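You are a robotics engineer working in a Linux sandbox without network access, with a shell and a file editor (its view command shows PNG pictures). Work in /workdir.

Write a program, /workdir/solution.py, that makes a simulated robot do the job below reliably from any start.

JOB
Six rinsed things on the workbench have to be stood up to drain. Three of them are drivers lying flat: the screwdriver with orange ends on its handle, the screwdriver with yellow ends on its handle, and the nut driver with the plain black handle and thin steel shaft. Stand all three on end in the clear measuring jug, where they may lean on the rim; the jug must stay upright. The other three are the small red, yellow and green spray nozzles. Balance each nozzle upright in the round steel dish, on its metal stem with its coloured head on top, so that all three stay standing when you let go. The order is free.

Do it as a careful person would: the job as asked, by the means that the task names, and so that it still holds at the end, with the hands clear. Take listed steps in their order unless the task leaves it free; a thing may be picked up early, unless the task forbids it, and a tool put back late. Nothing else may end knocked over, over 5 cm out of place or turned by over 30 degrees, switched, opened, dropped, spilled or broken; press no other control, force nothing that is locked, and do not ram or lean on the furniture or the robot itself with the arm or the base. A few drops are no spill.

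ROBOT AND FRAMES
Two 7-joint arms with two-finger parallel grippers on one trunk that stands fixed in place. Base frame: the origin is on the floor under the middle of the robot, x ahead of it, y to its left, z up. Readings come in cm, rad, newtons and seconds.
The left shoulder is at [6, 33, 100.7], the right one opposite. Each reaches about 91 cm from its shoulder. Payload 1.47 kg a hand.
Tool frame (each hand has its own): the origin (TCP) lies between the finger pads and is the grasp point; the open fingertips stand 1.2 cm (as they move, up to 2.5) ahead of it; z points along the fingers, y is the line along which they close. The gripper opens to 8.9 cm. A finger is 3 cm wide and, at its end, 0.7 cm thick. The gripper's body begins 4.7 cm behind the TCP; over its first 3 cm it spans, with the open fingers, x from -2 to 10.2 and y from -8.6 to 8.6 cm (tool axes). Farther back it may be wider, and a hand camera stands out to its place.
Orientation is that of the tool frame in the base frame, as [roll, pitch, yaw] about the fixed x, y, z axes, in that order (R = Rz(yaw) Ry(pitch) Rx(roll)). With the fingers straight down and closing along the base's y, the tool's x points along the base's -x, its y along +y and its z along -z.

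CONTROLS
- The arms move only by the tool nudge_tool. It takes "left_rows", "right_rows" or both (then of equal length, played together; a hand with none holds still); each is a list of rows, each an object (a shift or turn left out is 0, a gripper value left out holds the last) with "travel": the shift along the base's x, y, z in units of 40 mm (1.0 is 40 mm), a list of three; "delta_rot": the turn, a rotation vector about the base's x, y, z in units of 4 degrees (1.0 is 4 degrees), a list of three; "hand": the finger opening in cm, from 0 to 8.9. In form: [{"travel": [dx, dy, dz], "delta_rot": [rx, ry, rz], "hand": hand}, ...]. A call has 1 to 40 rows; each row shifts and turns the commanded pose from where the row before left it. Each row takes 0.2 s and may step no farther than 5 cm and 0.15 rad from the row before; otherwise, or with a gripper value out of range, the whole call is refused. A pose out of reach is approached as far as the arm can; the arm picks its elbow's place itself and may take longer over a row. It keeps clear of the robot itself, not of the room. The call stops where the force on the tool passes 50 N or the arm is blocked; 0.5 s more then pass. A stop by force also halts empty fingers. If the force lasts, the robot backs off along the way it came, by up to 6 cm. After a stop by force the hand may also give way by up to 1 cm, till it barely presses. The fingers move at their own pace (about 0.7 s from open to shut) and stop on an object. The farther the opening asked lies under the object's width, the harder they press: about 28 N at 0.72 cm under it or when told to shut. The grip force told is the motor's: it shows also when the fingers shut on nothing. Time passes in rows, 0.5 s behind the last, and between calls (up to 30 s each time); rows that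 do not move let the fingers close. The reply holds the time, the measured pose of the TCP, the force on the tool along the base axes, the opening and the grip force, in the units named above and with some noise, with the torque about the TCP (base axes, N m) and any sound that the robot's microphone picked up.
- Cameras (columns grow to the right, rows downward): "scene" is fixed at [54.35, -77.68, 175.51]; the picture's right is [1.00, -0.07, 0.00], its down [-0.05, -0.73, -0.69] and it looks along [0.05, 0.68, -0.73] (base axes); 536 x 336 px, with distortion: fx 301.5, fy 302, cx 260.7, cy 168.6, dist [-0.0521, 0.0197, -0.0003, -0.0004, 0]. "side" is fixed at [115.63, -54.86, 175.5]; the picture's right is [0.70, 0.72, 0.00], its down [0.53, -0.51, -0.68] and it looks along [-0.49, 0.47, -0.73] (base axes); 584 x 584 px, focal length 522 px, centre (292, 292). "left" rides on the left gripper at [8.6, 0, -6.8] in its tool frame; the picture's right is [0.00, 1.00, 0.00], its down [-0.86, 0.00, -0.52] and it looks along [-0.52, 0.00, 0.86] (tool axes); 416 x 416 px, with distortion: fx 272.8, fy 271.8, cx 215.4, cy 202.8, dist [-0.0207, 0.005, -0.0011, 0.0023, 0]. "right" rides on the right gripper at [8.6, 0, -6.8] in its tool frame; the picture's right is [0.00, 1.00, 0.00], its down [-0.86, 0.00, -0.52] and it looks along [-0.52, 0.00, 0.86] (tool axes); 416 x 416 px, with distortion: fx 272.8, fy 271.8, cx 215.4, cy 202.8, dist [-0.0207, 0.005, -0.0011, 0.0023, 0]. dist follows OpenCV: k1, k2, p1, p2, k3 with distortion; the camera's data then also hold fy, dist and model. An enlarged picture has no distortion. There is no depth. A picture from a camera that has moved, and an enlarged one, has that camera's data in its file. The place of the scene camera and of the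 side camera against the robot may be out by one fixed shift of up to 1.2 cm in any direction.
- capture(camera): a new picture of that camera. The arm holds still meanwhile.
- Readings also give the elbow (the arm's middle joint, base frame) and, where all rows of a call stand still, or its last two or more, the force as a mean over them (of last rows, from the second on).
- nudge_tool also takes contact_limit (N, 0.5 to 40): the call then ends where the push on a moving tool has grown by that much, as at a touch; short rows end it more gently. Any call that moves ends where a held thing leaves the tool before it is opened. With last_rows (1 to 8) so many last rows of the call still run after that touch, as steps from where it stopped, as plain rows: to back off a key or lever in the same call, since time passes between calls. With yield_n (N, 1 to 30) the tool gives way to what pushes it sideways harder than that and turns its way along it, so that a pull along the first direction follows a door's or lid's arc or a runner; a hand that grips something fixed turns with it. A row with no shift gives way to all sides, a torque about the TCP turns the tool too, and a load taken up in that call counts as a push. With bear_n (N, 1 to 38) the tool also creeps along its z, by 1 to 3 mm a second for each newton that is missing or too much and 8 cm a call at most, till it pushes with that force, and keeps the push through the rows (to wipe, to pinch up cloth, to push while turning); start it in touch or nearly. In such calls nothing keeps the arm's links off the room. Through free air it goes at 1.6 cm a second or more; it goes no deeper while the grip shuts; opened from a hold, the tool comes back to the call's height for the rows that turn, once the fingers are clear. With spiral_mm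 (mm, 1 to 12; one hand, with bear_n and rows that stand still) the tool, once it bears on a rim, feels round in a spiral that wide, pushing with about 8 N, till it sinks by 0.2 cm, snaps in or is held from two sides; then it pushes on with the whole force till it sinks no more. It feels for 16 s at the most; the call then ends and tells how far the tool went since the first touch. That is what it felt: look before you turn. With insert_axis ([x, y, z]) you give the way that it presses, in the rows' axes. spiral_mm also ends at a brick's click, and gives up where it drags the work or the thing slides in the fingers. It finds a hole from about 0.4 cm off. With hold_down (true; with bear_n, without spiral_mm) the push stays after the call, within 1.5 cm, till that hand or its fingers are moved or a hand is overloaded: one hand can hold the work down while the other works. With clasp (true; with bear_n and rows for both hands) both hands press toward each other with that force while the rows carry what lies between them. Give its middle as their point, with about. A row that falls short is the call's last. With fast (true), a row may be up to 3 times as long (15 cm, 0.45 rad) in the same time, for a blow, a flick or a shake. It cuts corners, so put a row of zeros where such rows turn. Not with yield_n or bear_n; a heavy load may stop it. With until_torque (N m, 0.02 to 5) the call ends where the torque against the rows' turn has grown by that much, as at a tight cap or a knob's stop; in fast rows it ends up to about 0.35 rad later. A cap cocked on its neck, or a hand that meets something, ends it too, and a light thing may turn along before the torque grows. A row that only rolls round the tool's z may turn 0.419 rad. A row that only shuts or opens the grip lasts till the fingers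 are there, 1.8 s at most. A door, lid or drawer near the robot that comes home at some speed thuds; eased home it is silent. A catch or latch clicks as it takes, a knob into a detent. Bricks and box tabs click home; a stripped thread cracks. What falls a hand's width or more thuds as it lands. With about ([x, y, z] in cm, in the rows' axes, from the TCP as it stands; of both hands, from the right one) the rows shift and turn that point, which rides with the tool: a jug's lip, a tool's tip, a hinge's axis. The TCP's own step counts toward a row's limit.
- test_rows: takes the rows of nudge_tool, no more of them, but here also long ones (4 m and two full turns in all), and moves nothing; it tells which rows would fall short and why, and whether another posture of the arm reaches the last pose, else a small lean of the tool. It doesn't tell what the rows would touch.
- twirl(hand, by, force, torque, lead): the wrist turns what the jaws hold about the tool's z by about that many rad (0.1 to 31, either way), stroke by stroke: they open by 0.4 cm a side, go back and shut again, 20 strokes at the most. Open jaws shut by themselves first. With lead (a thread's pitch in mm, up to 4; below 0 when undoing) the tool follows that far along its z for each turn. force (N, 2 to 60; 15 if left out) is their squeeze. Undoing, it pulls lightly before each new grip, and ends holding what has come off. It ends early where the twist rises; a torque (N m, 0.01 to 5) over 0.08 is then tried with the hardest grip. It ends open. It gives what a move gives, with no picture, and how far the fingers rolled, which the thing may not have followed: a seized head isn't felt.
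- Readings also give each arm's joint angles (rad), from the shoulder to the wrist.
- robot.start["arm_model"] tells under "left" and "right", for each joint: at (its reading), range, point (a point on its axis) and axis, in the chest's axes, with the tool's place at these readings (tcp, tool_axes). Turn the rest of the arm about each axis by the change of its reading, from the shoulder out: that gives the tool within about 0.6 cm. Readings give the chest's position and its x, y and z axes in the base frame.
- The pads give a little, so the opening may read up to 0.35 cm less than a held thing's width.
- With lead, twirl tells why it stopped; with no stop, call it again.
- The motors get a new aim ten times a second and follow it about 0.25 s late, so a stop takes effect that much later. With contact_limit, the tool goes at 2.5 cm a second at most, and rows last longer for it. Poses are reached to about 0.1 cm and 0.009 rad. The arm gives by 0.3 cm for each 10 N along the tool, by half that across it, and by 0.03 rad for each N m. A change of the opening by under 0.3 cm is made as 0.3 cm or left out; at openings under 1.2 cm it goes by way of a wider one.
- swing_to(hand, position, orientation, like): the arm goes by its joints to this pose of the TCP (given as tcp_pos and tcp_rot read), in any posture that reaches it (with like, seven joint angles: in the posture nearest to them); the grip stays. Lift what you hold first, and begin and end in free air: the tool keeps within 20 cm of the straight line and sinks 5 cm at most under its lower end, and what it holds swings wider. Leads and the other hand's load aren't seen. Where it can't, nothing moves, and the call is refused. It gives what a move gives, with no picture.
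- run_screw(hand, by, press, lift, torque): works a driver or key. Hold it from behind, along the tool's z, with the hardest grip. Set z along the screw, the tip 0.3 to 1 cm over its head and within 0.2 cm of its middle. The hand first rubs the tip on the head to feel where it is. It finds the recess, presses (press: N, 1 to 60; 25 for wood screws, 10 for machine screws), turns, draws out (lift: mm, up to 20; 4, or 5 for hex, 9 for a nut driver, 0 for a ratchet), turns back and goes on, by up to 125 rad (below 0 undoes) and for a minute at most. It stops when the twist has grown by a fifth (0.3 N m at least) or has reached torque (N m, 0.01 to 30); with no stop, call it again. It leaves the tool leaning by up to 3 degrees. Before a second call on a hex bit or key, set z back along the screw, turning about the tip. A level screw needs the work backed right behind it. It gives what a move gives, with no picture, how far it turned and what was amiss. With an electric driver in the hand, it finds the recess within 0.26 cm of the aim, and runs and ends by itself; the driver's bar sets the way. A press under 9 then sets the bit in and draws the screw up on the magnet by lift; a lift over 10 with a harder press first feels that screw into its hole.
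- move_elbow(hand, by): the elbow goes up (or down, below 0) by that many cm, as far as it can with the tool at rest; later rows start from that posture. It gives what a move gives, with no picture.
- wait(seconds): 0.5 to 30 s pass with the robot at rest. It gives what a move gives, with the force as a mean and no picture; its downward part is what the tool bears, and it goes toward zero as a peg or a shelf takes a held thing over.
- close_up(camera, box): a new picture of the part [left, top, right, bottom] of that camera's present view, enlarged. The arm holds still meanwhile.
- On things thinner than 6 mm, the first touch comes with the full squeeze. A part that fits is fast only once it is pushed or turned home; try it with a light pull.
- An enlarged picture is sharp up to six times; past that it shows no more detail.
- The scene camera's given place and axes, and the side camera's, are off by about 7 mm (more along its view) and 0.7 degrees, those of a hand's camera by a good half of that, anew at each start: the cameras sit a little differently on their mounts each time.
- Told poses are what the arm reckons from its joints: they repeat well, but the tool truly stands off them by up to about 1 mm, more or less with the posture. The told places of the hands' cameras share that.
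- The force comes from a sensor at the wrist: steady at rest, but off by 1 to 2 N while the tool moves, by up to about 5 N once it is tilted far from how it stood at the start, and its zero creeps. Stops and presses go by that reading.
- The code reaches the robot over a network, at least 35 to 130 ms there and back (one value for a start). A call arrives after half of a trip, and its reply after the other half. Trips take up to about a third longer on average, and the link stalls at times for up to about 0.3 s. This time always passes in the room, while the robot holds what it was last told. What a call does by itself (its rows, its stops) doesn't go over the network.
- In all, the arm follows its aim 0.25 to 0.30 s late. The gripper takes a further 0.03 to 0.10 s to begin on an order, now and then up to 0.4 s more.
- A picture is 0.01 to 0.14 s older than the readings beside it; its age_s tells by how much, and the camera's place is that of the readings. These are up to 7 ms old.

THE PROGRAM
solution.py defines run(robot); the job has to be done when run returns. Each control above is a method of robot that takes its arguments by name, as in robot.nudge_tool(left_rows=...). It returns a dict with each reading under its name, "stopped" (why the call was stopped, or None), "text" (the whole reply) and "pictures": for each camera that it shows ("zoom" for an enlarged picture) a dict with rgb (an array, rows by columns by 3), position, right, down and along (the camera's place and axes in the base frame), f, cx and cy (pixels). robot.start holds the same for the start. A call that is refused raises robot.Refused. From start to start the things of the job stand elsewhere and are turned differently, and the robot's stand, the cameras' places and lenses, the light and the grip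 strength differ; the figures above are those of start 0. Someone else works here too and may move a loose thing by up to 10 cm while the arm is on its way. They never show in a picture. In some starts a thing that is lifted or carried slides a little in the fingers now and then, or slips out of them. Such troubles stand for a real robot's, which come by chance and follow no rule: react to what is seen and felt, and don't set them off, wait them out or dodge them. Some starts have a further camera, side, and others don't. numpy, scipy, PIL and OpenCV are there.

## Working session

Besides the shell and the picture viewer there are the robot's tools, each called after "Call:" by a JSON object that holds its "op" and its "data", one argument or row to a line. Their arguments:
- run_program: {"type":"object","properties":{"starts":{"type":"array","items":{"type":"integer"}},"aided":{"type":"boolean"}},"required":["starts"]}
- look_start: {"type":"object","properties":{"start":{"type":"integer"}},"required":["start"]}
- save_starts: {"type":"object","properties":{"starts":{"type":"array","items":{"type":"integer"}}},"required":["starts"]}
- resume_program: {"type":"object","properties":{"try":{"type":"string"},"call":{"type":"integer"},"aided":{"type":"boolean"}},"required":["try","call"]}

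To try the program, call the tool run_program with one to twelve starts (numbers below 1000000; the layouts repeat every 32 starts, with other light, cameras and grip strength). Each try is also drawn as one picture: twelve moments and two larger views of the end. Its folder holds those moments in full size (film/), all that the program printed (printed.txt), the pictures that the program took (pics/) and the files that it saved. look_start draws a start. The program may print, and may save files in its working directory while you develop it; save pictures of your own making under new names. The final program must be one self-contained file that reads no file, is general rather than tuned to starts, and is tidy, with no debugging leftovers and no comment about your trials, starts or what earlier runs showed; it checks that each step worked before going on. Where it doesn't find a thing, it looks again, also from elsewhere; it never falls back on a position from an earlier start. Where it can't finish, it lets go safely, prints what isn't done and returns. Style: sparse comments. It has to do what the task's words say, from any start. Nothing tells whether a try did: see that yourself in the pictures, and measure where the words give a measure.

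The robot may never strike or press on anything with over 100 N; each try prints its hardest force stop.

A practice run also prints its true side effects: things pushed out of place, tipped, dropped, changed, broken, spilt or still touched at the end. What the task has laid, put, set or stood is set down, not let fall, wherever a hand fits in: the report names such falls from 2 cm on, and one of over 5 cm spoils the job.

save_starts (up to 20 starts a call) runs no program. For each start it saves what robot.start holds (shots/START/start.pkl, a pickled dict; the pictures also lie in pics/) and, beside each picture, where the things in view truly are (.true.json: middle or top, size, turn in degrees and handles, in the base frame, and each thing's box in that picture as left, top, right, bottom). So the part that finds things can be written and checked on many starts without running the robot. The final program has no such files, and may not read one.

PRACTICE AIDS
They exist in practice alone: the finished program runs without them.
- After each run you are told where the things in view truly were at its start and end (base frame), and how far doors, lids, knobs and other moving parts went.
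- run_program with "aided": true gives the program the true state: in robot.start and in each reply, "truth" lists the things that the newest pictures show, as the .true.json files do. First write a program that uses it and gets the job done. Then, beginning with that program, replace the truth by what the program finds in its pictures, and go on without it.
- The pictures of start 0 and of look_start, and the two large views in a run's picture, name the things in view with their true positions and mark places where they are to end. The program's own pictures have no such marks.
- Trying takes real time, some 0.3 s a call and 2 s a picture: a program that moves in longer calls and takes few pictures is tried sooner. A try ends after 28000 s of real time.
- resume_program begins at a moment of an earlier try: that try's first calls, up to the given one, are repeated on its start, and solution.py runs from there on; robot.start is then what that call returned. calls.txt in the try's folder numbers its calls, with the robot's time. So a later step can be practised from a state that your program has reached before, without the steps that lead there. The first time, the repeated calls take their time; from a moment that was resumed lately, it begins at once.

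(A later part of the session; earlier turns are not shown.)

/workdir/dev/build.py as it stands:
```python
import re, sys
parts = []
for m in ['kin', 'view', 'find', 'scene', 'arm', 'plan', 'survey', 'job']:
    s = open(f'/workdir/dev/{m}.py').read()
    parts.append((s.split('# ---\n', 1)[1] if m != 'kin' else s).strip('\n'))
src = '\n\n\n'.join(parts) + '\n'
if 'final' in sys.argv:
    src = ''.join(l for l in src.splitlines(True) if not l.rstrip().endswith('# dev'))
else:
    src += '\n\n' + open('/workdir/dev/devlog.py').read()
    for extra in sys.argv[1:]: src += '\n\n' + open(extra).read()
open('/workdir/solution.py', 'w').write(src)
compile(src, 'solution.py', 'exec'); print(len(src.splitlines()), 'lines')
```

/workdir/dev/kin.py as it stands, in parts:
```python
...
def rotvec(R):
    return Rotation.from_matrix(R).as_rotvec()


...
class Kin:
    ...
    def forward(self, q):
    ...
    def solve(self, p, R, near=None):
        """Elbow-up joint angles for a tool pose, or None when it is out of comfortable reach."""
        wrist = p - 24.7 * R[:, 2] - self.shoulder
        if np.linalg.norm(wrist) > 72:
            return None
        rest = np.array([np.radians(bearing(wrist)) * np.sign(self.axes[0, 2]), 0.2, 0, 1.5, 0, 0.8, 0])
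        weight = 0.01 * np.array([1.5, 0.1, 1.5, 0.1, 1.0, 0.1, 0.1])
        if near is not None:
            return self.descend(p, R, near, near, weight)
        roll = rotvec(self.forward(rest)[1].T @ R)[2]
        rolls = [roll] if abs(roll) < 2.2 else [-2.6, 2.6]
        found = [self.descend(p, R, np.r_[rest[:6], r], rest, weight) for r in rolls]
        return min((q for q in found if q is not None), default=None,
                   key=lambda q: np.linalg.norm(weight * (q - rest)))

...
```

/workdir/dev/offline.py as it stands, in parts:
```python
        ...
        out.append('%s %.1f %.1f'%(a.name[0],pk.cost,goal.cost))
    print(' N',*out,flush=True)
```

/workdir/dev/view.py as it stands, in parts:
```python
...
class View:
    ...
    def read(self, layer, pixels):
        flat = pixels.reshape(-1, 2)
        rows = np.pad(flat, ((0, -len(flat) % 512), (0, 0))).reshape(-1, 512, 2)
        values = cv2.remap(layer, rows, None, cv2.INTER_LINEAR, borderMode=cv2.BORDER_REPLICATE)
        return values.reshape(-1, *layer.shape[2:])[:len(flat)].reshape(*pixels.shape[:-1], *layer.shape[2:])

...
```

```bash
cd /workdir/dev; python - <<'E'
s=open('kin.py').read()
s=s.replace("roll = rotvec(self.forward(rest)[1].T @ R)[2]\n","roll = rotvec(self.forward(rest)[1].T @ R)[2] * np.sign(self.axes[6] @ self.tool[:, 2])\n")
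open('kin.py','w').write(s)
s=open('offline.py').read()
s=s.replace("print(' N',*out,flush=True)","print(' N',*out,'%.0fs'%(time.time()-t0),flush=True)")
open('offline.py','w').write(s)
E
export OMP_NUM_THREADS=1 OPENBLAS_NUM_THREADS=1; (timeout 570 python offline.py $(seq 0 15) > /tmp/o1.txt &  timeout 570 python offline.py $(seq 16 31) > /tmp/o2.txt; wait); cat /tmp/o1.txt /tmp/o2.txt | sed 's/   */ /g; s/ J\[[^]]*\]//g; s/ r0 / /g; s/ o5.2//g; s/ l / /g; s/ r / /g'
```

```text
== 0 8s yel 3.4 p10 r-8 o4.4 | 0.7 l-17 nut 0.1 p17 | 1.1 l103 ora 1.3 p17 | 1.0 l-137 N 0.3 0.6 0.3 0.5 0.3 0.1 12s
== 1 7s ora 0.4 p17 | 0.5 l-26 nut 1.6 p10 o4.4 | 1.2 l-146 yel 0.0 p17 | 1.0 l94 N 0.9 0.6 0.4 1.1 0.3 0.1 11s
== 2 8s nut 0.6 p24 | 0.5 l-10 yel 1.8 p17 o4.4 | 0.9 l110 ora 0.1 p17 | 0.9 l-130 N 0.3 0.5 0.3 0.5 2.5 0.1 15s
== 3 8s nut 0.1 p17 | 0.9 l-24 yel 3.7 p17 o4.4 | 1.0 l96 ora 0.8 p17 | 1.0 l-144 N 1.3 1.9 0.3 0.9 0.3 0.8 13s
== 4 9s ora 2.8 p17 o4.4 | 0.5 l-24 nut 1.0 p3 | 1.1 l96 yel 1.9 p24 | 1.0 l-144 N 0.3 0.6 1.1 0.5 0.3 0.1 13s
== 5 8s nut 0.1 p17 | 0.8 l-19 yel 3.7 p17 o4.4 | 1.1 l101 ora 0.8 p17 | 1.0 l-139 N 0.3 0.6 1.3 0.9 0.3 0.1 12s
== 6 9s nut 1.6 p17 | 0.6 l-21 ora 1.0 p3 | 1.1 l-141 yel 1.6 p-5 | 1.5 l99 N 0.3 0.6 0.3 0.5 0.3 0.1 14s
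== 7 7s nut 0.1 p17 | 0.7 l-26 yel 2.9 p17 o4.4 | 1.0 l94 ora 0.5 p17 | 1.0 l-146 N 2.0 0.6 0.3 0.5 0.3 0.1 11s
== 8 8s ora 0.7 p17 | 0.5 l-22 nut 1.9 p24 | 1.0 l98 yel 1.9 p17 | 1.0 l-142 N 2.1 1.0 0.3 0.5 0.3 0.0 15s
== 9 8s ora 2.8 p17 o4.4 | 0.6 l-23 yel 1.9 p24 | 1.0 l97 nut 0.0 p17 | 1.0 l-143 N 0.3 0.6 0.3 0.5 0.3 0.1 12s
== 10 8s ora 0.8 p17 | 0.7 l-18 nut 0.6 p17 | 1.0 l-138 yel 1.6 p-5 | 1.0 l102 N 0.3 0.8 0.3 0.5 0.3 0.1 12s
== 11 8s ora 3.3 p10 r8 o4.4 | 0.9 l-17 nut 0.8 p17 | 1.0 l103 yel 1.4 p17 | 1.0 l-137 N 0.3 0.9 0.3 0.5 0.3 0.1 12s
== 12 14s yel 1.6 p-5 | 2.0 l-66 ora 0.7 p10 | 1.0 l174 nut 1.1 p17 | 2.1 l69 N 0.3 0.6 0.3 0.5 0.3 0.1 19s
== 13 9s nut 0.5 p17 | 0.9 l-23 yel 0.3 p17 | 1.1 l97 ora 0.7 p17 | 1.0 l-143 N 0.3 0.6 0.3 0.8 0.3 0.1 13s
== 14 10s ora 2.8 p17 o4.4 | 0.6 l-23 yel 1.9 p24 | 1.0 l-143 nut 4.4 p-12 r-8 | 1.7 l97 N 0.3 0.6 0.3 0.5 0.3 0.1 16s
== 15 10s yel 3.3 p10 r-8 o4.4 | 0.8 l-18 nut 1.0 p3 | 1.1 l-138 ora 1.7 p24 | 1.0 l102 N 0.4 1.0 0.3 0.5 0.3 0.0 16s
== 16 9s yel 3.7 p17 o4.4 | 0.6 l-22 ora 0.8 p17 | 1.0 l98 nut 1.6 p-5 | 1.0 l-142 N 0.3 0.6 0.3 0.5 0.3 0.0 13s
== 17 7s yel 3.7 p17 o4.4 | 0.6 l-22 nut 1.0 p3 | 1.1 l98 ora 0.8 p17 | 1.0 l-142 N 0.3 0.6 0.3 0.5 0.3 0.7 11s
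== 18 8s nut 0.1 p17 | 0.9 l-19 yel 3.7 p17 o4.4 | 1.0 l101 ora 0.8 p17 | 1.0 l-139 N 1.2 0.6 0.3 0.5 1.8 0.7 12s
== 19 10s yel 4.0 p24 o4.4 | 0.5 l-23 nut 1.9 p24 | 1.0 l97 ora 0.7 p17 | 1.0 l-143 N 0.5 1.0 0.3 0.5 0.3 0.0 15s
== 20 8s ora 0.8 p17 | 0.7 l-18 yel 0.0 p17 | 1.0 l102 nut 1.6 p17 | 1.1 l-138 N 0.3 0.6 0.3 0.5 0.3 0.1 12s
== 21 8s ora 0.4 p17 | 0.6 l-29 yel 0.5 p17 | 1.0 l91 nut 0.5 p10 | 1.1 l-149 N 0.3 0.6 1.9 0.5 1.9 1.8 12s
== 22 8s ora 2.8 p17 o4.4 | 0.6 l-20 nut 1.6 p-5 | 1.1 l100 yel 1.6 p17 | 1.0 l-140 N 0.3 0.8 0.3 0.7 0.3 0.1 12s
== 23 7s yel 3.8 p17 o4.4 | 0.6 l-21 nut 0.9 p17 | 1.0 l-141 ora 1.6 p17 | 1.0 l99 N 0.3 0.6 0.8 1.0 0.3 0.1 12s
== 24 8s yel 2.9 p17 o4.4 | 1.0 l-23 nut 1.0 p3 | 1.0 l97 ora 0.5 p17 | 1.0 l-143 N 0.3 0.6 0.3 0.5 0.3 0.1 12s
== 25 9s yel 3.7 p17 o4.4 | 0.6 l-23 ora 0.8 p17 | 1.0 l97 nut 1.6 p-5 | 1.1 l-143 N 0.3 0.6 0.3 0.8 0.3 0.1 13s
== 26 10s ora 3.8 p24 o4.4 | 0.6 l-15 nut 1.6 p-5 | 1.1 l-135 yel 1.4 p17 | 1.0 l105 N 1.2 1.9 0.3 1.0 0.3 0.8 16s
== 27 9s yel 3.4 p10 r-8 o4.4 | 0.9 l-19 ora 1.6 p17 | 1.0 l101 nut 2.1 p-12 | 1.6 l-139 N 0.3 1.0 0.3 0.5 0.3 0.0 13s
== 28 7s nut 0.1 p17 | 0.6 l-17 yel 3.4 p10 r-8 o4.4 | 1.2 l-137 ora 1.6 p17 | 1.0 l103 N 1.6 0.9 0.3 1.5 0.3 0.9 13s
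== 29 9s ora 0.2 p17 | 0.5 l-30 yel 0.8 p17 | 1.0 l90 nut 0.0 p17 | 1.0 l-150 N 0.3 0.6 0.6 1.1 0.3 0.1 13s
== 30 10s ora 0.4 p17 | 0.6 l-21 yel 2.1 p-12 | 1.7 l99 nut 1.6 p17 | 1.0 l-141 N 0.3 0.6 0.3 1.0 0.3 0.1 15s
== 31 8s yel 3.4 p10 r-8 o4.4 | 0.7 l-19 nut 0.1 p17 | 1.1 l101 ora 1.6 p17 | 1.0 l-139 N 0.3 0.6 0.3 0.5 0.3 0.1 12s
```

```bash
cd /workdir; python dev/build.py; cat > dev/sum.sh <<'E'
#!/bin/bash
# brief log of a run
grep -vE "^ *[0-9.]+ #[0-9]+   [lr] (nudge|wait)|HELD|  off|route|saw|head |== locate" $1/log.txt | cut -c1-${2:-170}
E
chmod +x dev/sum.sh
```

```text
1413 lines
```

Call:
{"op": "run_program", "data": {
  "starts": [52],
  "aided": true
}}

```text
start 52: the program ran to its end; ended at 585 s after 290 calls; force stops 0; side effects: none; picture: runs/014_start52/film.png
truly, at the start (base frame, cm): cross screwdriver middle [70.0, 24.0, 87.5], turned 0.0 degrees; measuring jug middle [71.0, 10.5, 93.2], turned -90.0 degrees; flat screwdriver middle [66.0, 43.1, 87.5], turned -11.0 degrees; nut driver middle [70.0, 36.0, 87.5], turned 0.0 degrees; spray nozzle middle [68.0, -43.6, 87.5], turned 74.0 degrees; steel parts dish middle [70.9, -9.1, 88.1], turned 11.0 degrees; spray nozzle middle [74.9, -45.2, 87.5], turned -24.0 degrees; spray nozzle middle [63.1, -58.4, 87.5], turned -67.0 degrees
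truly, at the end (base frame, cm): cross screwdriver middle [68.0, 14.2, 96.4], turned -21.0 degrees; measuring jug middle [70.9, 10.5, 93.2], turned -91.0 degrees; flat screwdriver middle [71.2, 8.5, 97.0], turned 121.0 degrees; nut driver middle [74.0, 13.7, 97.8], turned -163.0 degrees; spray nozzle middle [71.3, -6.5, 88.9], turned 164.0 degrees; steel parts dish middle [70.9, -9.1, 88.1], turned 11.0 degrees; spray nozzle middle [73.1, -11.0, 88.9], turned -53.0 degrees; spray nozzle middle [68.5, -10.8, 88.9], turned -23.0 degrees
truly, parts that move: on button slides from 0 (shut) to 4 (open) mm: -0 at the start, -0 to -0 on the way, -0 at the end; off button slides from 0 (shut) to 4 (open) mm: -0 at the start, -0 to -0 on the way, -0 at the end; wheel turns from 0 (shut) to 360 (open) degrees: -0 at the start, -0 to -0 on the way, -0 at the end; coupler sleeve slides from 0 (shut) to 5 (open) mm: -0 at the start, -0 to -0 on the way, -0 at the end; warning tag turns from 0 (shut) to 80 (open) degrees: -0 at the start, -0 to -0 on the way, -0 at the end; pressure knob turns from 0 (shut) to 330 (open) degrees: 0 at the start, 0 to 0 on the way, 0 at the end; torque setting grip turns from 0 (shut) to 300 (open) degrees: 0 at the start, 0 to 0 on the way, 0 at the end; motor fan turns from 0 (shut) to 360 (open) degrees: 0 at the start, 0 to 0 on the way, 0 at the end
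not done: []
```

```bash
cd /workdir; dev/sum.sh runs/014_start52; grep -E "  off" runs/014_start52/log.txt | awk '{print $4}' | sort -n | tail -8 | xargs; grep -E "stopped" runs/014_start52/log.txt | cut -c1-150
```

```text
   0.0 #0 == prepare
   0.8 #1    TRUE cross screwdriver [70.  24.  87.5] 0.0 0
   0.8 #1    TRUE measuring jug [71.  10.5 93.2] -90.0 0
   0.8 #1    TRUE flat screwdriver [66.  43.1 87.5] -11.0 0
   0.8 #1    TRUE nut driver [70.  36.  87.5] 0.0 0
   0.8 #1    TRUE spray nozzle [ 68.  -43.6  87.5] 74.0 0
   0.8 #1    TRUE steel parts dish [70.9 -9.1 88.1] 11.0 0
   0.8 #1    TRUE spray nozzle [ 74.9 -45.2  87.5] -24.0 0
   0.8 #1    TRUE spray nozzle [ 63.1 -58.4  87.5] -67.0 0
   7.5 #4 mount [-0.26 -0.04  0.67 -0.46]
  16.8 #10 mount [-0.33  0.12 -0.54  0.24]
  39.6 #28 tops [[86.44, 86.9, 86.04], [0.25, 0.47, 0.58]]
  39.6 #28 bench 86.34 57.85 0.04
  39.6 #28 order ['nut driver', 'orange screwdriver', 'yellow screwdriver', 'red nozzle', 'yellow nozzle', 'green nozzle']
  90.7 #38 == empty nut driver
  91.7 #40 jug (array([ 70.8 ,  11.72, 247.76]), np.float32(0.44455466))
  91.7 #40 == take nut driver [63.27 35.92 89.47] [ 0.29 -0.   -0.96] q [ 0.62  0.18 -0.71  1.94  0.2   0.77  2.94]
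 103.2 #48 expect [-5.86  0.    3.39]
 105.7 #49 == carry nut driver 0.71 [ 0.68 -0.57 -0.47] [ 0.17  0.34  0.09  1.35  0.76  0.55 -0.84]
 122.8 #55    TRUE nut driver [ 73.4  13.6 115.7] 165.0 79
 126.5 #59    TRUE nut driver [ 76.7   9.9 115.5] 164.0 79
 126.5 #60 held [-6.2   0.    4.23] [-0.95  0.    0.31] was [-0.96  0.    0.29] 0.7863719
 126.5 #60 jug (array([ 70.82,  11.71, 266.69]), np.float32(0.47874954))
 149.7 #66 touch [ 0.01  0.16 -0.9 ]
 154.1 #67 == carry nut driver 0.68 [ 0.67 -0.56 -0.49] [ 0.16  0.34  0.09  1.32  0.71  0.59 -0.8 ]
 158.6 #71    TRUE nut driver [ 73.   13.8 116.3] 163.0 78
 162.3 #75    TRUE nut driver [ 76.4  10.3 116.2] 162.0 77
 162.3 #76 held [-6.24  0.    4.11] [-0.95  0.    0.33] was [-0.95  0.    0.31] 0.78430516
 162.3 #76 jug (array([ 70.84,  11.74, 265.11]), np.float32(0.45742005))
 186.7 #82 touch [-0.07  0.24 -0.9 ]
 187.7 #83    TRUE nut driver [74.  13.9 97.8] -161.0 82
 193.4 #87 == stood nut driver
 194.5 #89 stands [74.14 13.58 98.19] was [73.99 13.68 97.52] 0.7635385
 223.5 #100 == empty orange screwdriver
 224.6 #102 jug (array([ 70.63,  11.7 , 270.2 ]), np.float32(0.40032512))
 224.6 #102 == take orange screwdriver [61.96 23.97 89.47] [ 0.29 -0.   -0.96] q [ 0.16  0.12  0.01  1.97 -0.07  0.76 -2.94]
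 236.1 #110 expect [-7.14  0.    3.8 ]
 238.5 #111 == carry orange screwdriver 1.15 [ 0.54 -0.83 -0.12] [-0.1  -0.09  0.06  1.81  1.53  1.02 -1.75]
 252.3 #116    TRUE cross screwdriver [ 61.6  18.3 121.5] -34.0 100
 256.0 #120    TRUE cross screwdriver [ 65.6  15.6 121.4] -36.0 100
 256.0 #121 held [-6.88  0.    4.54] [-0.94 -0.    0.34] was [-0.96 -0.    0.29] 0.7717284
 256.0 #121 jug (array([ 70.67,  11.72, 270.67]), np.float32(0.45633674))
 282.8 #126    TRUE measuring jug [70.9 10.5 93.3] -90.0 0
 282.8 #126    TRUE nut driver [73.9 13.8 97.8] -162.0 82
 283.8 #127    TRUE measuring jug [70.9 10.5 93.2] -91.0 0
 283.8 #127    TRUE nut driver [74.  13.7 97.8] -163.0 82
 283.8 #127 touch [-0.14 -0.2  -0.42]
 284.9 #128    TRUE cross screwdriver [68.  14.2 96.4] -21.0 96
 290.4 #132 == stood orange screwdriver
 291.5 #134 stands [67.57 12.88 97.17] was [68.22 13.69 96.76] 0.56972706
 318.7 #145 == empty yellow screwdriver
 319.7 #147 jug (array([ 70.88,  11.72, 270.  ]), np.float32(0.4069525))
 319.7 #147 == take yellow screwdriver [58.73 44.49 89.47] [ 0.29 -0.06 -0.96] q [-0.28  0.05  0.02  2.05  0.18  0.78  2.57]
 330.1 #154    TRUE flat screwdriver [66.  43.1 87.6] -11.0 1
 331.2 #155 expect [-6.62 -0.    3.56]
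 333.7 #156 == carry yellow screwdriver 1.64 [ 0.88  0.41 -0.25] [ 0.76  0.49 -0.11  1.01 -1.2   1.14  1.17]
 350.7 #162    TRUE flat screwdriver [ 67.6   6.4 122. ] 104.0 91
 354.4 #166    TRUE flat screwdriver [ 72.6   5.4 122. ] 101.0 92
 354.4 #167 held [-6.55  0.    4.35] [-0.94 -0.    0.35] was [-0.96 -0.    0.29] 0.86278653
 354.4 #167 jug (array([ 70.88,  11.69, 269.54]), np.float32(0.40362197))
 384.3 #174 touch [ 0.03  0.05 -0.72]
 385.3 #175    TRUE flat screwdriver [71.2  8.5 97. ] 121.0 88
 391.0 #179 == stood yellow screwdriver
 392.1 #181 stands [71.76  8.23 97.68] was [71.65  8.65 96.96] 0.4938412
 411.1 #191 == take red nozzle [ 67.58 -43.62  89.72] [ 0.37 -0.06 -0.93] q [-0.17  0.26  0.    1.82  0.    0.68 -0.  ]
 416.2 #195 shift [0.06 0.02 0.  ]
 423.4 #198    TRUE spray nozzle [ 68.  -43.6  87.6] 74.0 1
 424.5 #199 expect [-0.4   0.    1.85]
 426.7 #200 == carry red nozzle 0.58 [ 0.06  0.37 -0.93] [ 0.23  0.73  0.09  1.07  0.31  1.18 -1.21]
 435.6 #204 dish (array([70.9, -8.9]), np.float32(0.45381606))
 447.3 #208 touch [-0.03  0.    0.02]
 448.3 #209    TRUE spray nozzle [71.3 -6.5 88.9] 164.0 0
 451.8 #211 == stood red nozzle
 472.3 #227 == take yellow nozzle [ 74.48 -45.21  89.72] [ 0.37 -0.07 -0.93] q [-0.18  0.5   0.    1.47  0.    0.79 -0.  ]
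 477.4 #231 shift [ 0.04 -0.    0.  ]
 484.9 #234    TRUE spray nozzle [ 74.9 -45.3  87.6] -24.0 2
 486.0 #235 expect [-0.39  0.    1.89]
 488.2 #236 == carry yellow nozzle 0.8 [ 0.29 -0.24 -0.93] [ 0.47  0.73 -0.09  1.07 -0.31  1.19  1.21]
 495.6 #240 dish (array([70.91, -9.29]), np.float32(0.36433142))
 508.2 #244 touch [ 0.   -0.04  0.07]
 509.2 #245    TRUE spray nozzle [ 73.1 -11.   88.9] -53.0 0
 512.9 #247 == stood yellow nozzle
 534.0 #263 == take green nozzle [ 62.7  -58.33  89.72] [ 0.34 -0.15 -0.93] q [-0.42  0.24  0.    1.84  0.    0.67 -0.  ]
 539.9 #267 shift [ 0.05 -0.01  0.  ]
 547.3 #270    TRUE spray nozzle [ 63.1 -58.4  87.6] -67.0 2
 548.4 #271 expect [-0.38  0.    1.75]
 550.8 #272 == carry green nozzle 0.39 [ 0.35  0.13 -0.93] [ 0.34  0.38  0.    1.67  0.01  0.71 -0.02]
 557.3 #275 dish (array([70.9 , -9.13]), np.float32(0.54139864))
 569.3 #279 touch [ 0.04 -0.02 -0.1 ]
 570.4 #280    TRUE spray nozzle [ 68.5 -10.8  88.9] -23.0 0
 573.9 #282 == stood green nozzle
 581.5 #289 == final
1.0 1.01 1.05 1.07 1.07 1.08 1.12 1.83
 282.8 #126   l nudge [ 65.88  16.09 104.22] w 3.36 g 27.7 F [1.8 0.5 0.8] T [ 19.  13. -10.] stopped in row 40 (left hand): the force on the tool cha
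 383.2 #173   l nudge [ 70.33   6.48 104.41] w 3.36 g 28.1 F [-0.1 -0.1  0.8] T [-2.  5.  4.] stopped in row 5 (left hand): the force on the tool chan
 446.2 #207   r nudge [71.25 -6.78 91.14] w 2.18 g 28.3 F [-0.2 -0.5  0.5] T [ 5. -4.  0.] stopped in row 27 (right hand): the force on the tool chang
 507.1 #243   r nudge [ 72.8  -10.72  91.17] w 2.11 g 28.0 F [ 0.1 -0.3  0.7] T [14.  5.  2.] stopped in row 27 (right hand): the force on the tool ch
 568.2 #278   r nudge [ 68.28 -10.98  91.02] w 2.11 g 27.6 F [-0.4 -0.2  0.6] T [ 2. -5.  1.] stopped in row 28 (right hand): the force on the tool ch
```

View /workdir/runs/014_start52/film.png

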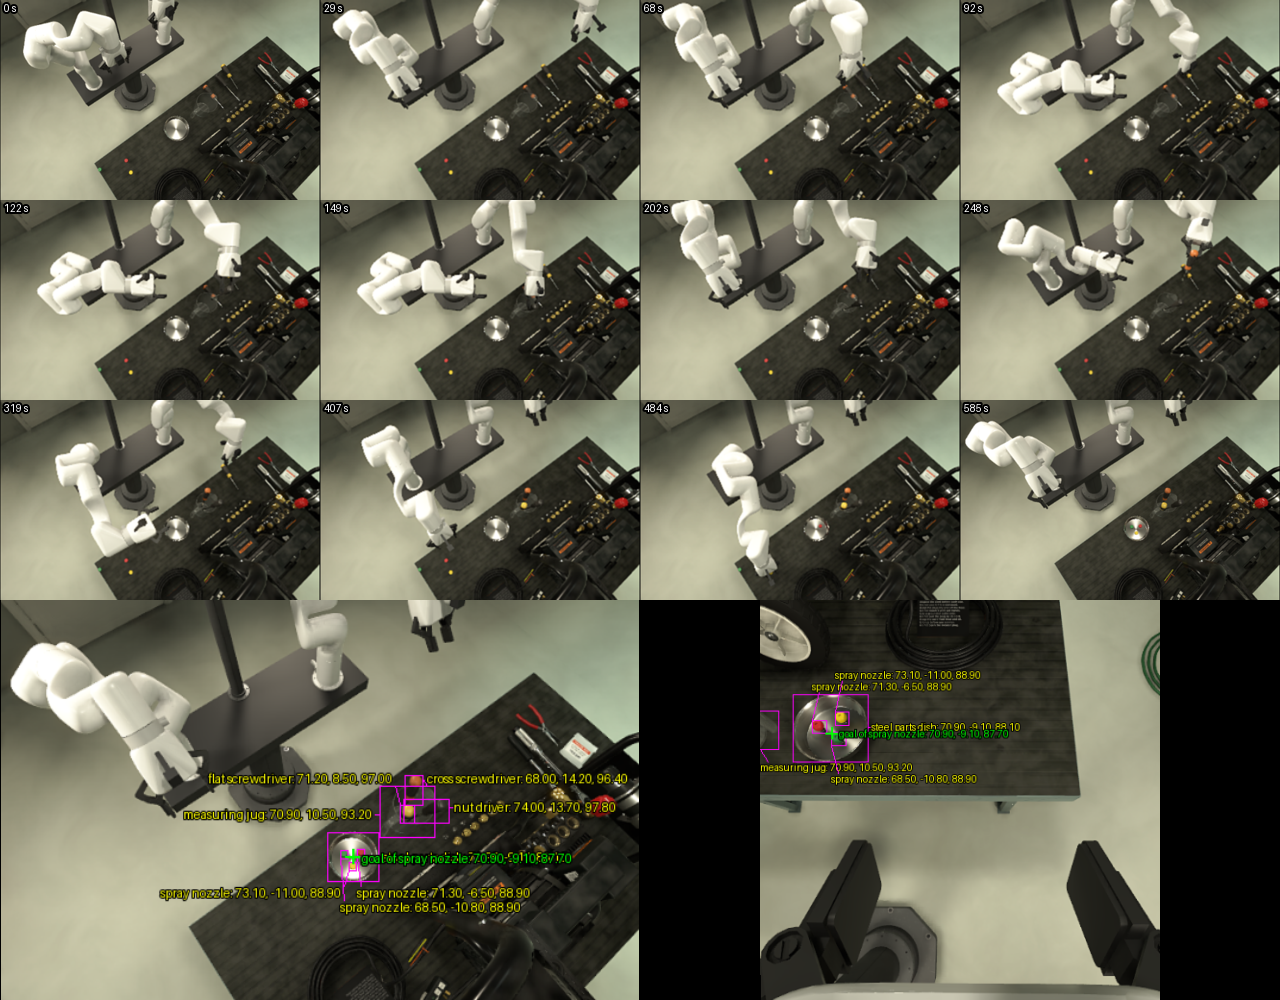

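```bash
cd /workdir; wc -l dev/*.py; cat dev/job.py
```

```text
  136 dev/arm.py
   53 dev/base0.py
   13 dev/build.py
   21 dev/data.py
   35 dev/devlog.py
   91 dev/exp1.py
   27 dev/exp2.py
  304 dev/find.py
  254 dev/job.py
  109 dev/kin.py
   10 dev/mont.py
   55 dev/offline.py
   36 dev/ortho.py
  190 dev/plan.py
   75 dev/scene.py
  195 dev/survey.py
   16 dev/t2.py
   23 dev/t_kin.py
  113 dev/view.py
 1756 total
from survey import *
# ---
HARD = 7.5


class Job(Survey):
    def standing(self, names):
        return [name for name in names if name in self.done and name in self.scene.things]

    def goal(self, arm, name, held, avoid=()):
        if name in DRIVERS:
            return jug_goal(self.scene, arm, name, held, self.standing(DRIVERS), avoid)
        return dish_goal(self.scene, arm, name, held, self.standing(NOZZLES))

    def plan(self, name, limit=np.inf):
        """The best (cost, arm, grip, where to take it, where to stand it), or None."""
        scene, thing = self.scene, self.scene.things[name]
        for arm in self.by_reach(thing[0]):
            plans = {}
            for grip, pick in reachable(scene, arm, standing_grips(scene, arm, name)):
                held = in_tool(thing, grip.p, grip.R)
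                angle = round(np.degrees(np.arctan2(held[1][0], held[1][2])) / 4)
                if angle not in plans and pick.cost + 1 < min([limit, *(plan[0] for plan in plans.values())]):
                    goal = self.goal(arm, name, held)
                    plans[angle] = pick.cost + goal.cost if goal else np.inf, arm, grip, pick, goal
            best = min(plans.values(), key=lambda plan: plan[0], default=None)
            if best and best[0] < limit:
                return best
        return None

    def check_place(self, arm, name):
        """Looks whether the thing under the hand is still where it was measured; returns a small correction."""
        origin, axis = self.scene.things[name]
        view = arm.look()
        if name in DRIVERS:
            return np.zeros(3)
        shifts = [level(view.eye + ray * (origin[2] - view.eye[2]) / ray[2] - origin) for _, _, ray in self.heads(view, name)]
        shift = min(shifts, key=np.linalg.norm, default=10 * UP)
        note('shift', shift)  # dev
        if np.linalg.norm(shift) > 0.7:
            raise Trouble('it was not where it had been')
        self.scene.things[name] = origin + shift, axis
        return shift

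    def take(self, arm, name, pick, opening):
        tag('take', name, pick.p, pick.R[:, 2], 'q', pick.q)  # dev
        arm.grip(opening)
        self.go(arm, pick.q)
        p = pick.p + self.check_place(arm, name)
        if not (arm.line(p + 3.5 * UP, pick.R, touch=4) and arm.line(p, pick.R, step=0.25, touch=4)):
            raise Trouble('the fingers met something on the way down')
        arm.grip(0)
        arm.rest()
        arm.opening = float(arm.reading('grip_width'))
        if not (2.3 < arm.opening < 3.8 if name in DRIVERS else 1.7 < arm.opening < 2.5):
            arm.grip(opening)
            raise Trouble('the grip missed')
        arm.load, arm.held = name, in_tool(self.scene.things.pop(name), *arm.pose())
        note('expect', dev_centre(name, arm.held))  # dev
        self.source = pick._replace(p=p)
        arm.line(p + pick.away, step=1.0)

    def set_down(self, arm, goal, early, late):
        """Lowers the load till it touches; True if that is between early above and late below the goal."""
        if not arm.line(goal.p + goal.away * early / goal.away[2], goal.R, step=0.35, touch=2.5):
            return False
        arm.rest()
        arm.line(goal.p - late * UP, goal.R, step=0.055, touch=1.6)
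        arm.rest()
        note('touch', arm.pose()[0] - goal.p)  # dev
        return arm.pose()[0][2] > goal.p[2] - late + 0.1

    def let_go(self, arm):
        name, (p, R) = arm.load, arm.pose()
        self.scene.things[name] = in_base(arm.held, p, R)
        self.hints[name] = self.scene.things[name][0]
        arm.grip(arm.opening + (1.3 if name in DRIVERS else 1.0))
        arm.rest()

    def lay_down(self, arm, goal):
        self.go(arm, goal.q)
        self.set_down(arm, goal, 1.2, 0.5)
        self.let_go(arm)
        arm.line(arm.pose()[0] + 7 * UP, step=1.0)

    def turn_round(self, name):
        """Lays a lying thing down anew, so that it can be taken from behind."""
        tag('turn', name)  # dev
        scene, lying = self.scene, self.scene.things[name]
        behinds = (DRIVERS[name][0] - 6.3, 1.6) if name in DRIVERS else (0,)
        grips = lying_grips(scene, name, [(abs(pitch) / 15 + (behind != behinds[0]), behind, pitch, roll, side)
                                          for behind in behinds for pitch in (0, -10, 10, -20, 20, -30, 30)
                                          for roll in (0, -9, 9, -17, 17) for side in (1, -1) if side * pitch > -25])
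        places = free_places(scene, name, self.spans[name in NOZZLES]) if lying[1][2] > -0.9 else []
        for arm in self.by_reach(lying[0]):
            picks = reachable(scene, arm, grips)
            for place in places if picks else ():
                scene.things[name] = place
                easy = any(reach(scene, arm, grip.p + 2 * unit(level(grip.p - arm.shoulder)), grip.R, 8 * UP)
                           for grip in standing_grips(scene, arm, name)[:3] if grip.cost < 1)
                scene.things[name] = lying
                spin = turn(UP, bearing(place[1]) - bearing(lying[1]))
                for grip, pick in picks if easy else ():
                    goal = reach(scene, arm, place[0] + spin @ (grip.p - lying[0]), spin @ grip.R, 7 * UP)
                    if goal and clearance(scene, hand_balls(grip.opening), goal.p, goal.R, goal.away, [name]) > 0.7:
                        note('turn plan', goal.p, bearing(place[1]))  # dev
                        self.park(self.other(arm))
                        self.take(arm, name, pick, grip.opening)
                        self.lay_down(arm, goal)
                        return True
        return False

    def see_held(self, arm, watcher, goal):
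        """Brings the driver over the jug and measures how it sits in the fingers; returns the watcher's last picture."""
        p, views, poses = goal.p + goal.away, [], []
        aside = unit(np.cross(UP, p - watcher.pose()[0]))
        aside *= 5 * np.sign(aside @ (arm.shoulder - p))
        first = arm.solve(p + aside, goal.R, goal.q)
        self.go(arm, goal.q if first is None else first)
        for point in (p + aside, p):
            arm.line(point, goal.R, step=1.5)
            arm.rest()
            views.append(watcher.look())
            poses.append(arm.pose())
            dev_held(arm, poses[-1])  # dev
        held, quality = fit_held(views, poses, arm.load, arm.held)
        note('held', dev_centre(arm.load, held), held[1], 'was', arm.held[1], quality)  # dev
        if quality > 0.3:
            arm.held = held
        return views[-1]

    def stand_driver(self, name, arm, grip, pick, goal):
        scene, watcher = self.scene, self.other(arm)
        busy = np.concatenate([arm.body(q, arm.balls()) for q in np.linspace(pick.q, goal.q, 5)])
        q = watch_goal(scene, watcher, np.r_[busy, carried(arm.balls(), goal.p, goal.R)], goal.R)
        if q is None:
            raise Trouble('the jug cannot be watched')
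        arm.grip(grip.opening)
        self.go(arm, pick.q)
        self.go(watcher, q)
        tag('empty', name)  # dev
        before = watcher.look()
        note('jug', find_jug(before, scene.bench))  # dev
        self.take(arm, name, pick, grip.opening)
        avoid = []
        for _ in range(3):
            tag('carry', name, goal.cost, goal.R[:, 2], goal.q)  # dev
            view = self.see_held(arm, watcher, goal)
            note('jug', find_jug(view, scene.bench))  # dev
            goal = self.goal(arm, name, arm.held, avoid)
            if goal is None:
                raise Trouble('it does not fit in as it is held')
            self.go(arm, goal.q)
            if self.set_down(arm, goal, 1.3, 1.0):
                break
            arm.line(goal.p + goal.away, goal.R, step=1.0)
            avoid.append(bearing(goal.away))
        else:
            raise Trouble('it did not reach the bottom of the jug')
        self.let_go(arm)
        self.done.add(name)
        p = arm.pose()[0] + UP
        arm.line(p - 2 * goal.R[:, 2], step=0.6)
        arm.line(p - 6 * goal.R[:, 2], step=1.0)
        arm.line(p - 8 * goal.R[:, 2] + 8 * UP)
        tag('stood', name)  # dev
        stand, quality = fit_standing(before, watcher.look(), scene.bench, scene.jug, name)
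        note('stands', dev_centre(name, stand), 'was', dev_centre(name, scene.things[name]), quality)  # dev
        if quality > 0.3:
            scene.things[name] = stand

    def stand_nozzle(self, name, arm, grip, pick, goal):
        self.park(self.other(arm))
        self.take(arm, name, pick, grip.opening)
        tag('carry', name, goal.cost, goal.R[:, 2], goal.q)  # dev
        self.go(arm, goal.q)
        view = arm.look()
        note('dish', find_dish(view, self.scene.bench))  # dev
        if not self.set_down(arm, goal, 1.2, 0.8):
            arm.line(goal.p + goal.away, goal.R)
            raise Trouble('it did not reach the bottom of the dish')
        self.let_go(arm)
        arm.line(arm.pose()[0] + 6 * UP, step=0.7)
        tag('stood', name)  # dev
        names = self.standing(NOZZLES) + [name]
        self.done -= set(names)
        self.measure_nozzles(self.hints['dish'] + HEAD_HEIGHT * UP, names)

    def stand(self, name):
        self.locate('jug' if name in DRIVERS else 'dish')
        self.locate(name)
        if name in self.done:
            return
        plan = self.plan(name, HARD)
        if plan is None and self.turn_round(name):
            self.locate(name)
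        plan = plan or self.plan(name)
        if plan is None:
            raise Trouble('there is no way to take it')
        (self.stand_driver if name in DRIVERS else self.stand_nozzle)(name, *plan[1:])

    def recover(self):
        """Puts back what a hand still holds, and lifts the hands clear."""
        for arm in self.arms:
            if arm.load:
                self.lay_down(arm, self.source)
            p = arm.pose()[0]
            if p[2] < self.scene.bench.top + 8:
                arm.line(p + 7 * UP, step=1.0)

    def order(self, names):
        """The cheapest order in which to stand these drivers, and its cost."""
        things, options = self.scene.things, [(0, [])] * (not names)
        for name in names:
            plan, lying = self.plan(name, HARD), things.pop(name)
            if plan:
                _, _, grip, _, goal = plan
                things[name] = in_base(in_tool(lying, grip.p, grip.R), goal.p, goal.R)
                self.done.add(name)
            cost, rest = self.order([other for other in names if other != name])
            options.append((cost + (plan[0] if plan else HARD + len(rest)), [name] + rest))
            things[name] = lying
            self.done.discard(name)
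        return min(options)

    def work(self):
        self.prepare()
        across = self.scene.bench.across
        groups = [[self.scene.balls(name)[:, :3] @ across for name in names if name in self.scene.things]
                  + [[self.hints.get(vessel, np.zeros(3)) @ across]] for names, vessel in ((DRIVERS, 'jug'), (NOZZLES, 'dish'))]
        self.spans = [(np.concatenate(group).min() - 2, np.concatenate(group).max() - 2) for group in groups]
        seen = [name for name in DRIVERS if name in self.scene.things and self.scene.jug is not None]
        tries = dict.fromkeys([*self.order(seen)[1], *DRIVERS, *NOZZLES], 0)
        note('order', list(tries))  # dev
        while left := [name for name in tries if name not in self.done and tries[name] < 4]:
            name = min(left, key=lambda name: tries[name] // 2)
            tries[name] += 1
            try:
                self.stand(name)
            except Trouble as trouble:
                print(f'{name}: {trouble}')
                note('TROUBLE', name, trouble)  # dev
                self.recover()
        tag('final')  # dev
        for arm in self.arms:
            self.park(arm)
        print('not done:', [name for name in tries if name not in self.done])


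def run(robot):
    try:
        Job(robot).work()
    finally:  # dev
        dump()  # dev
```

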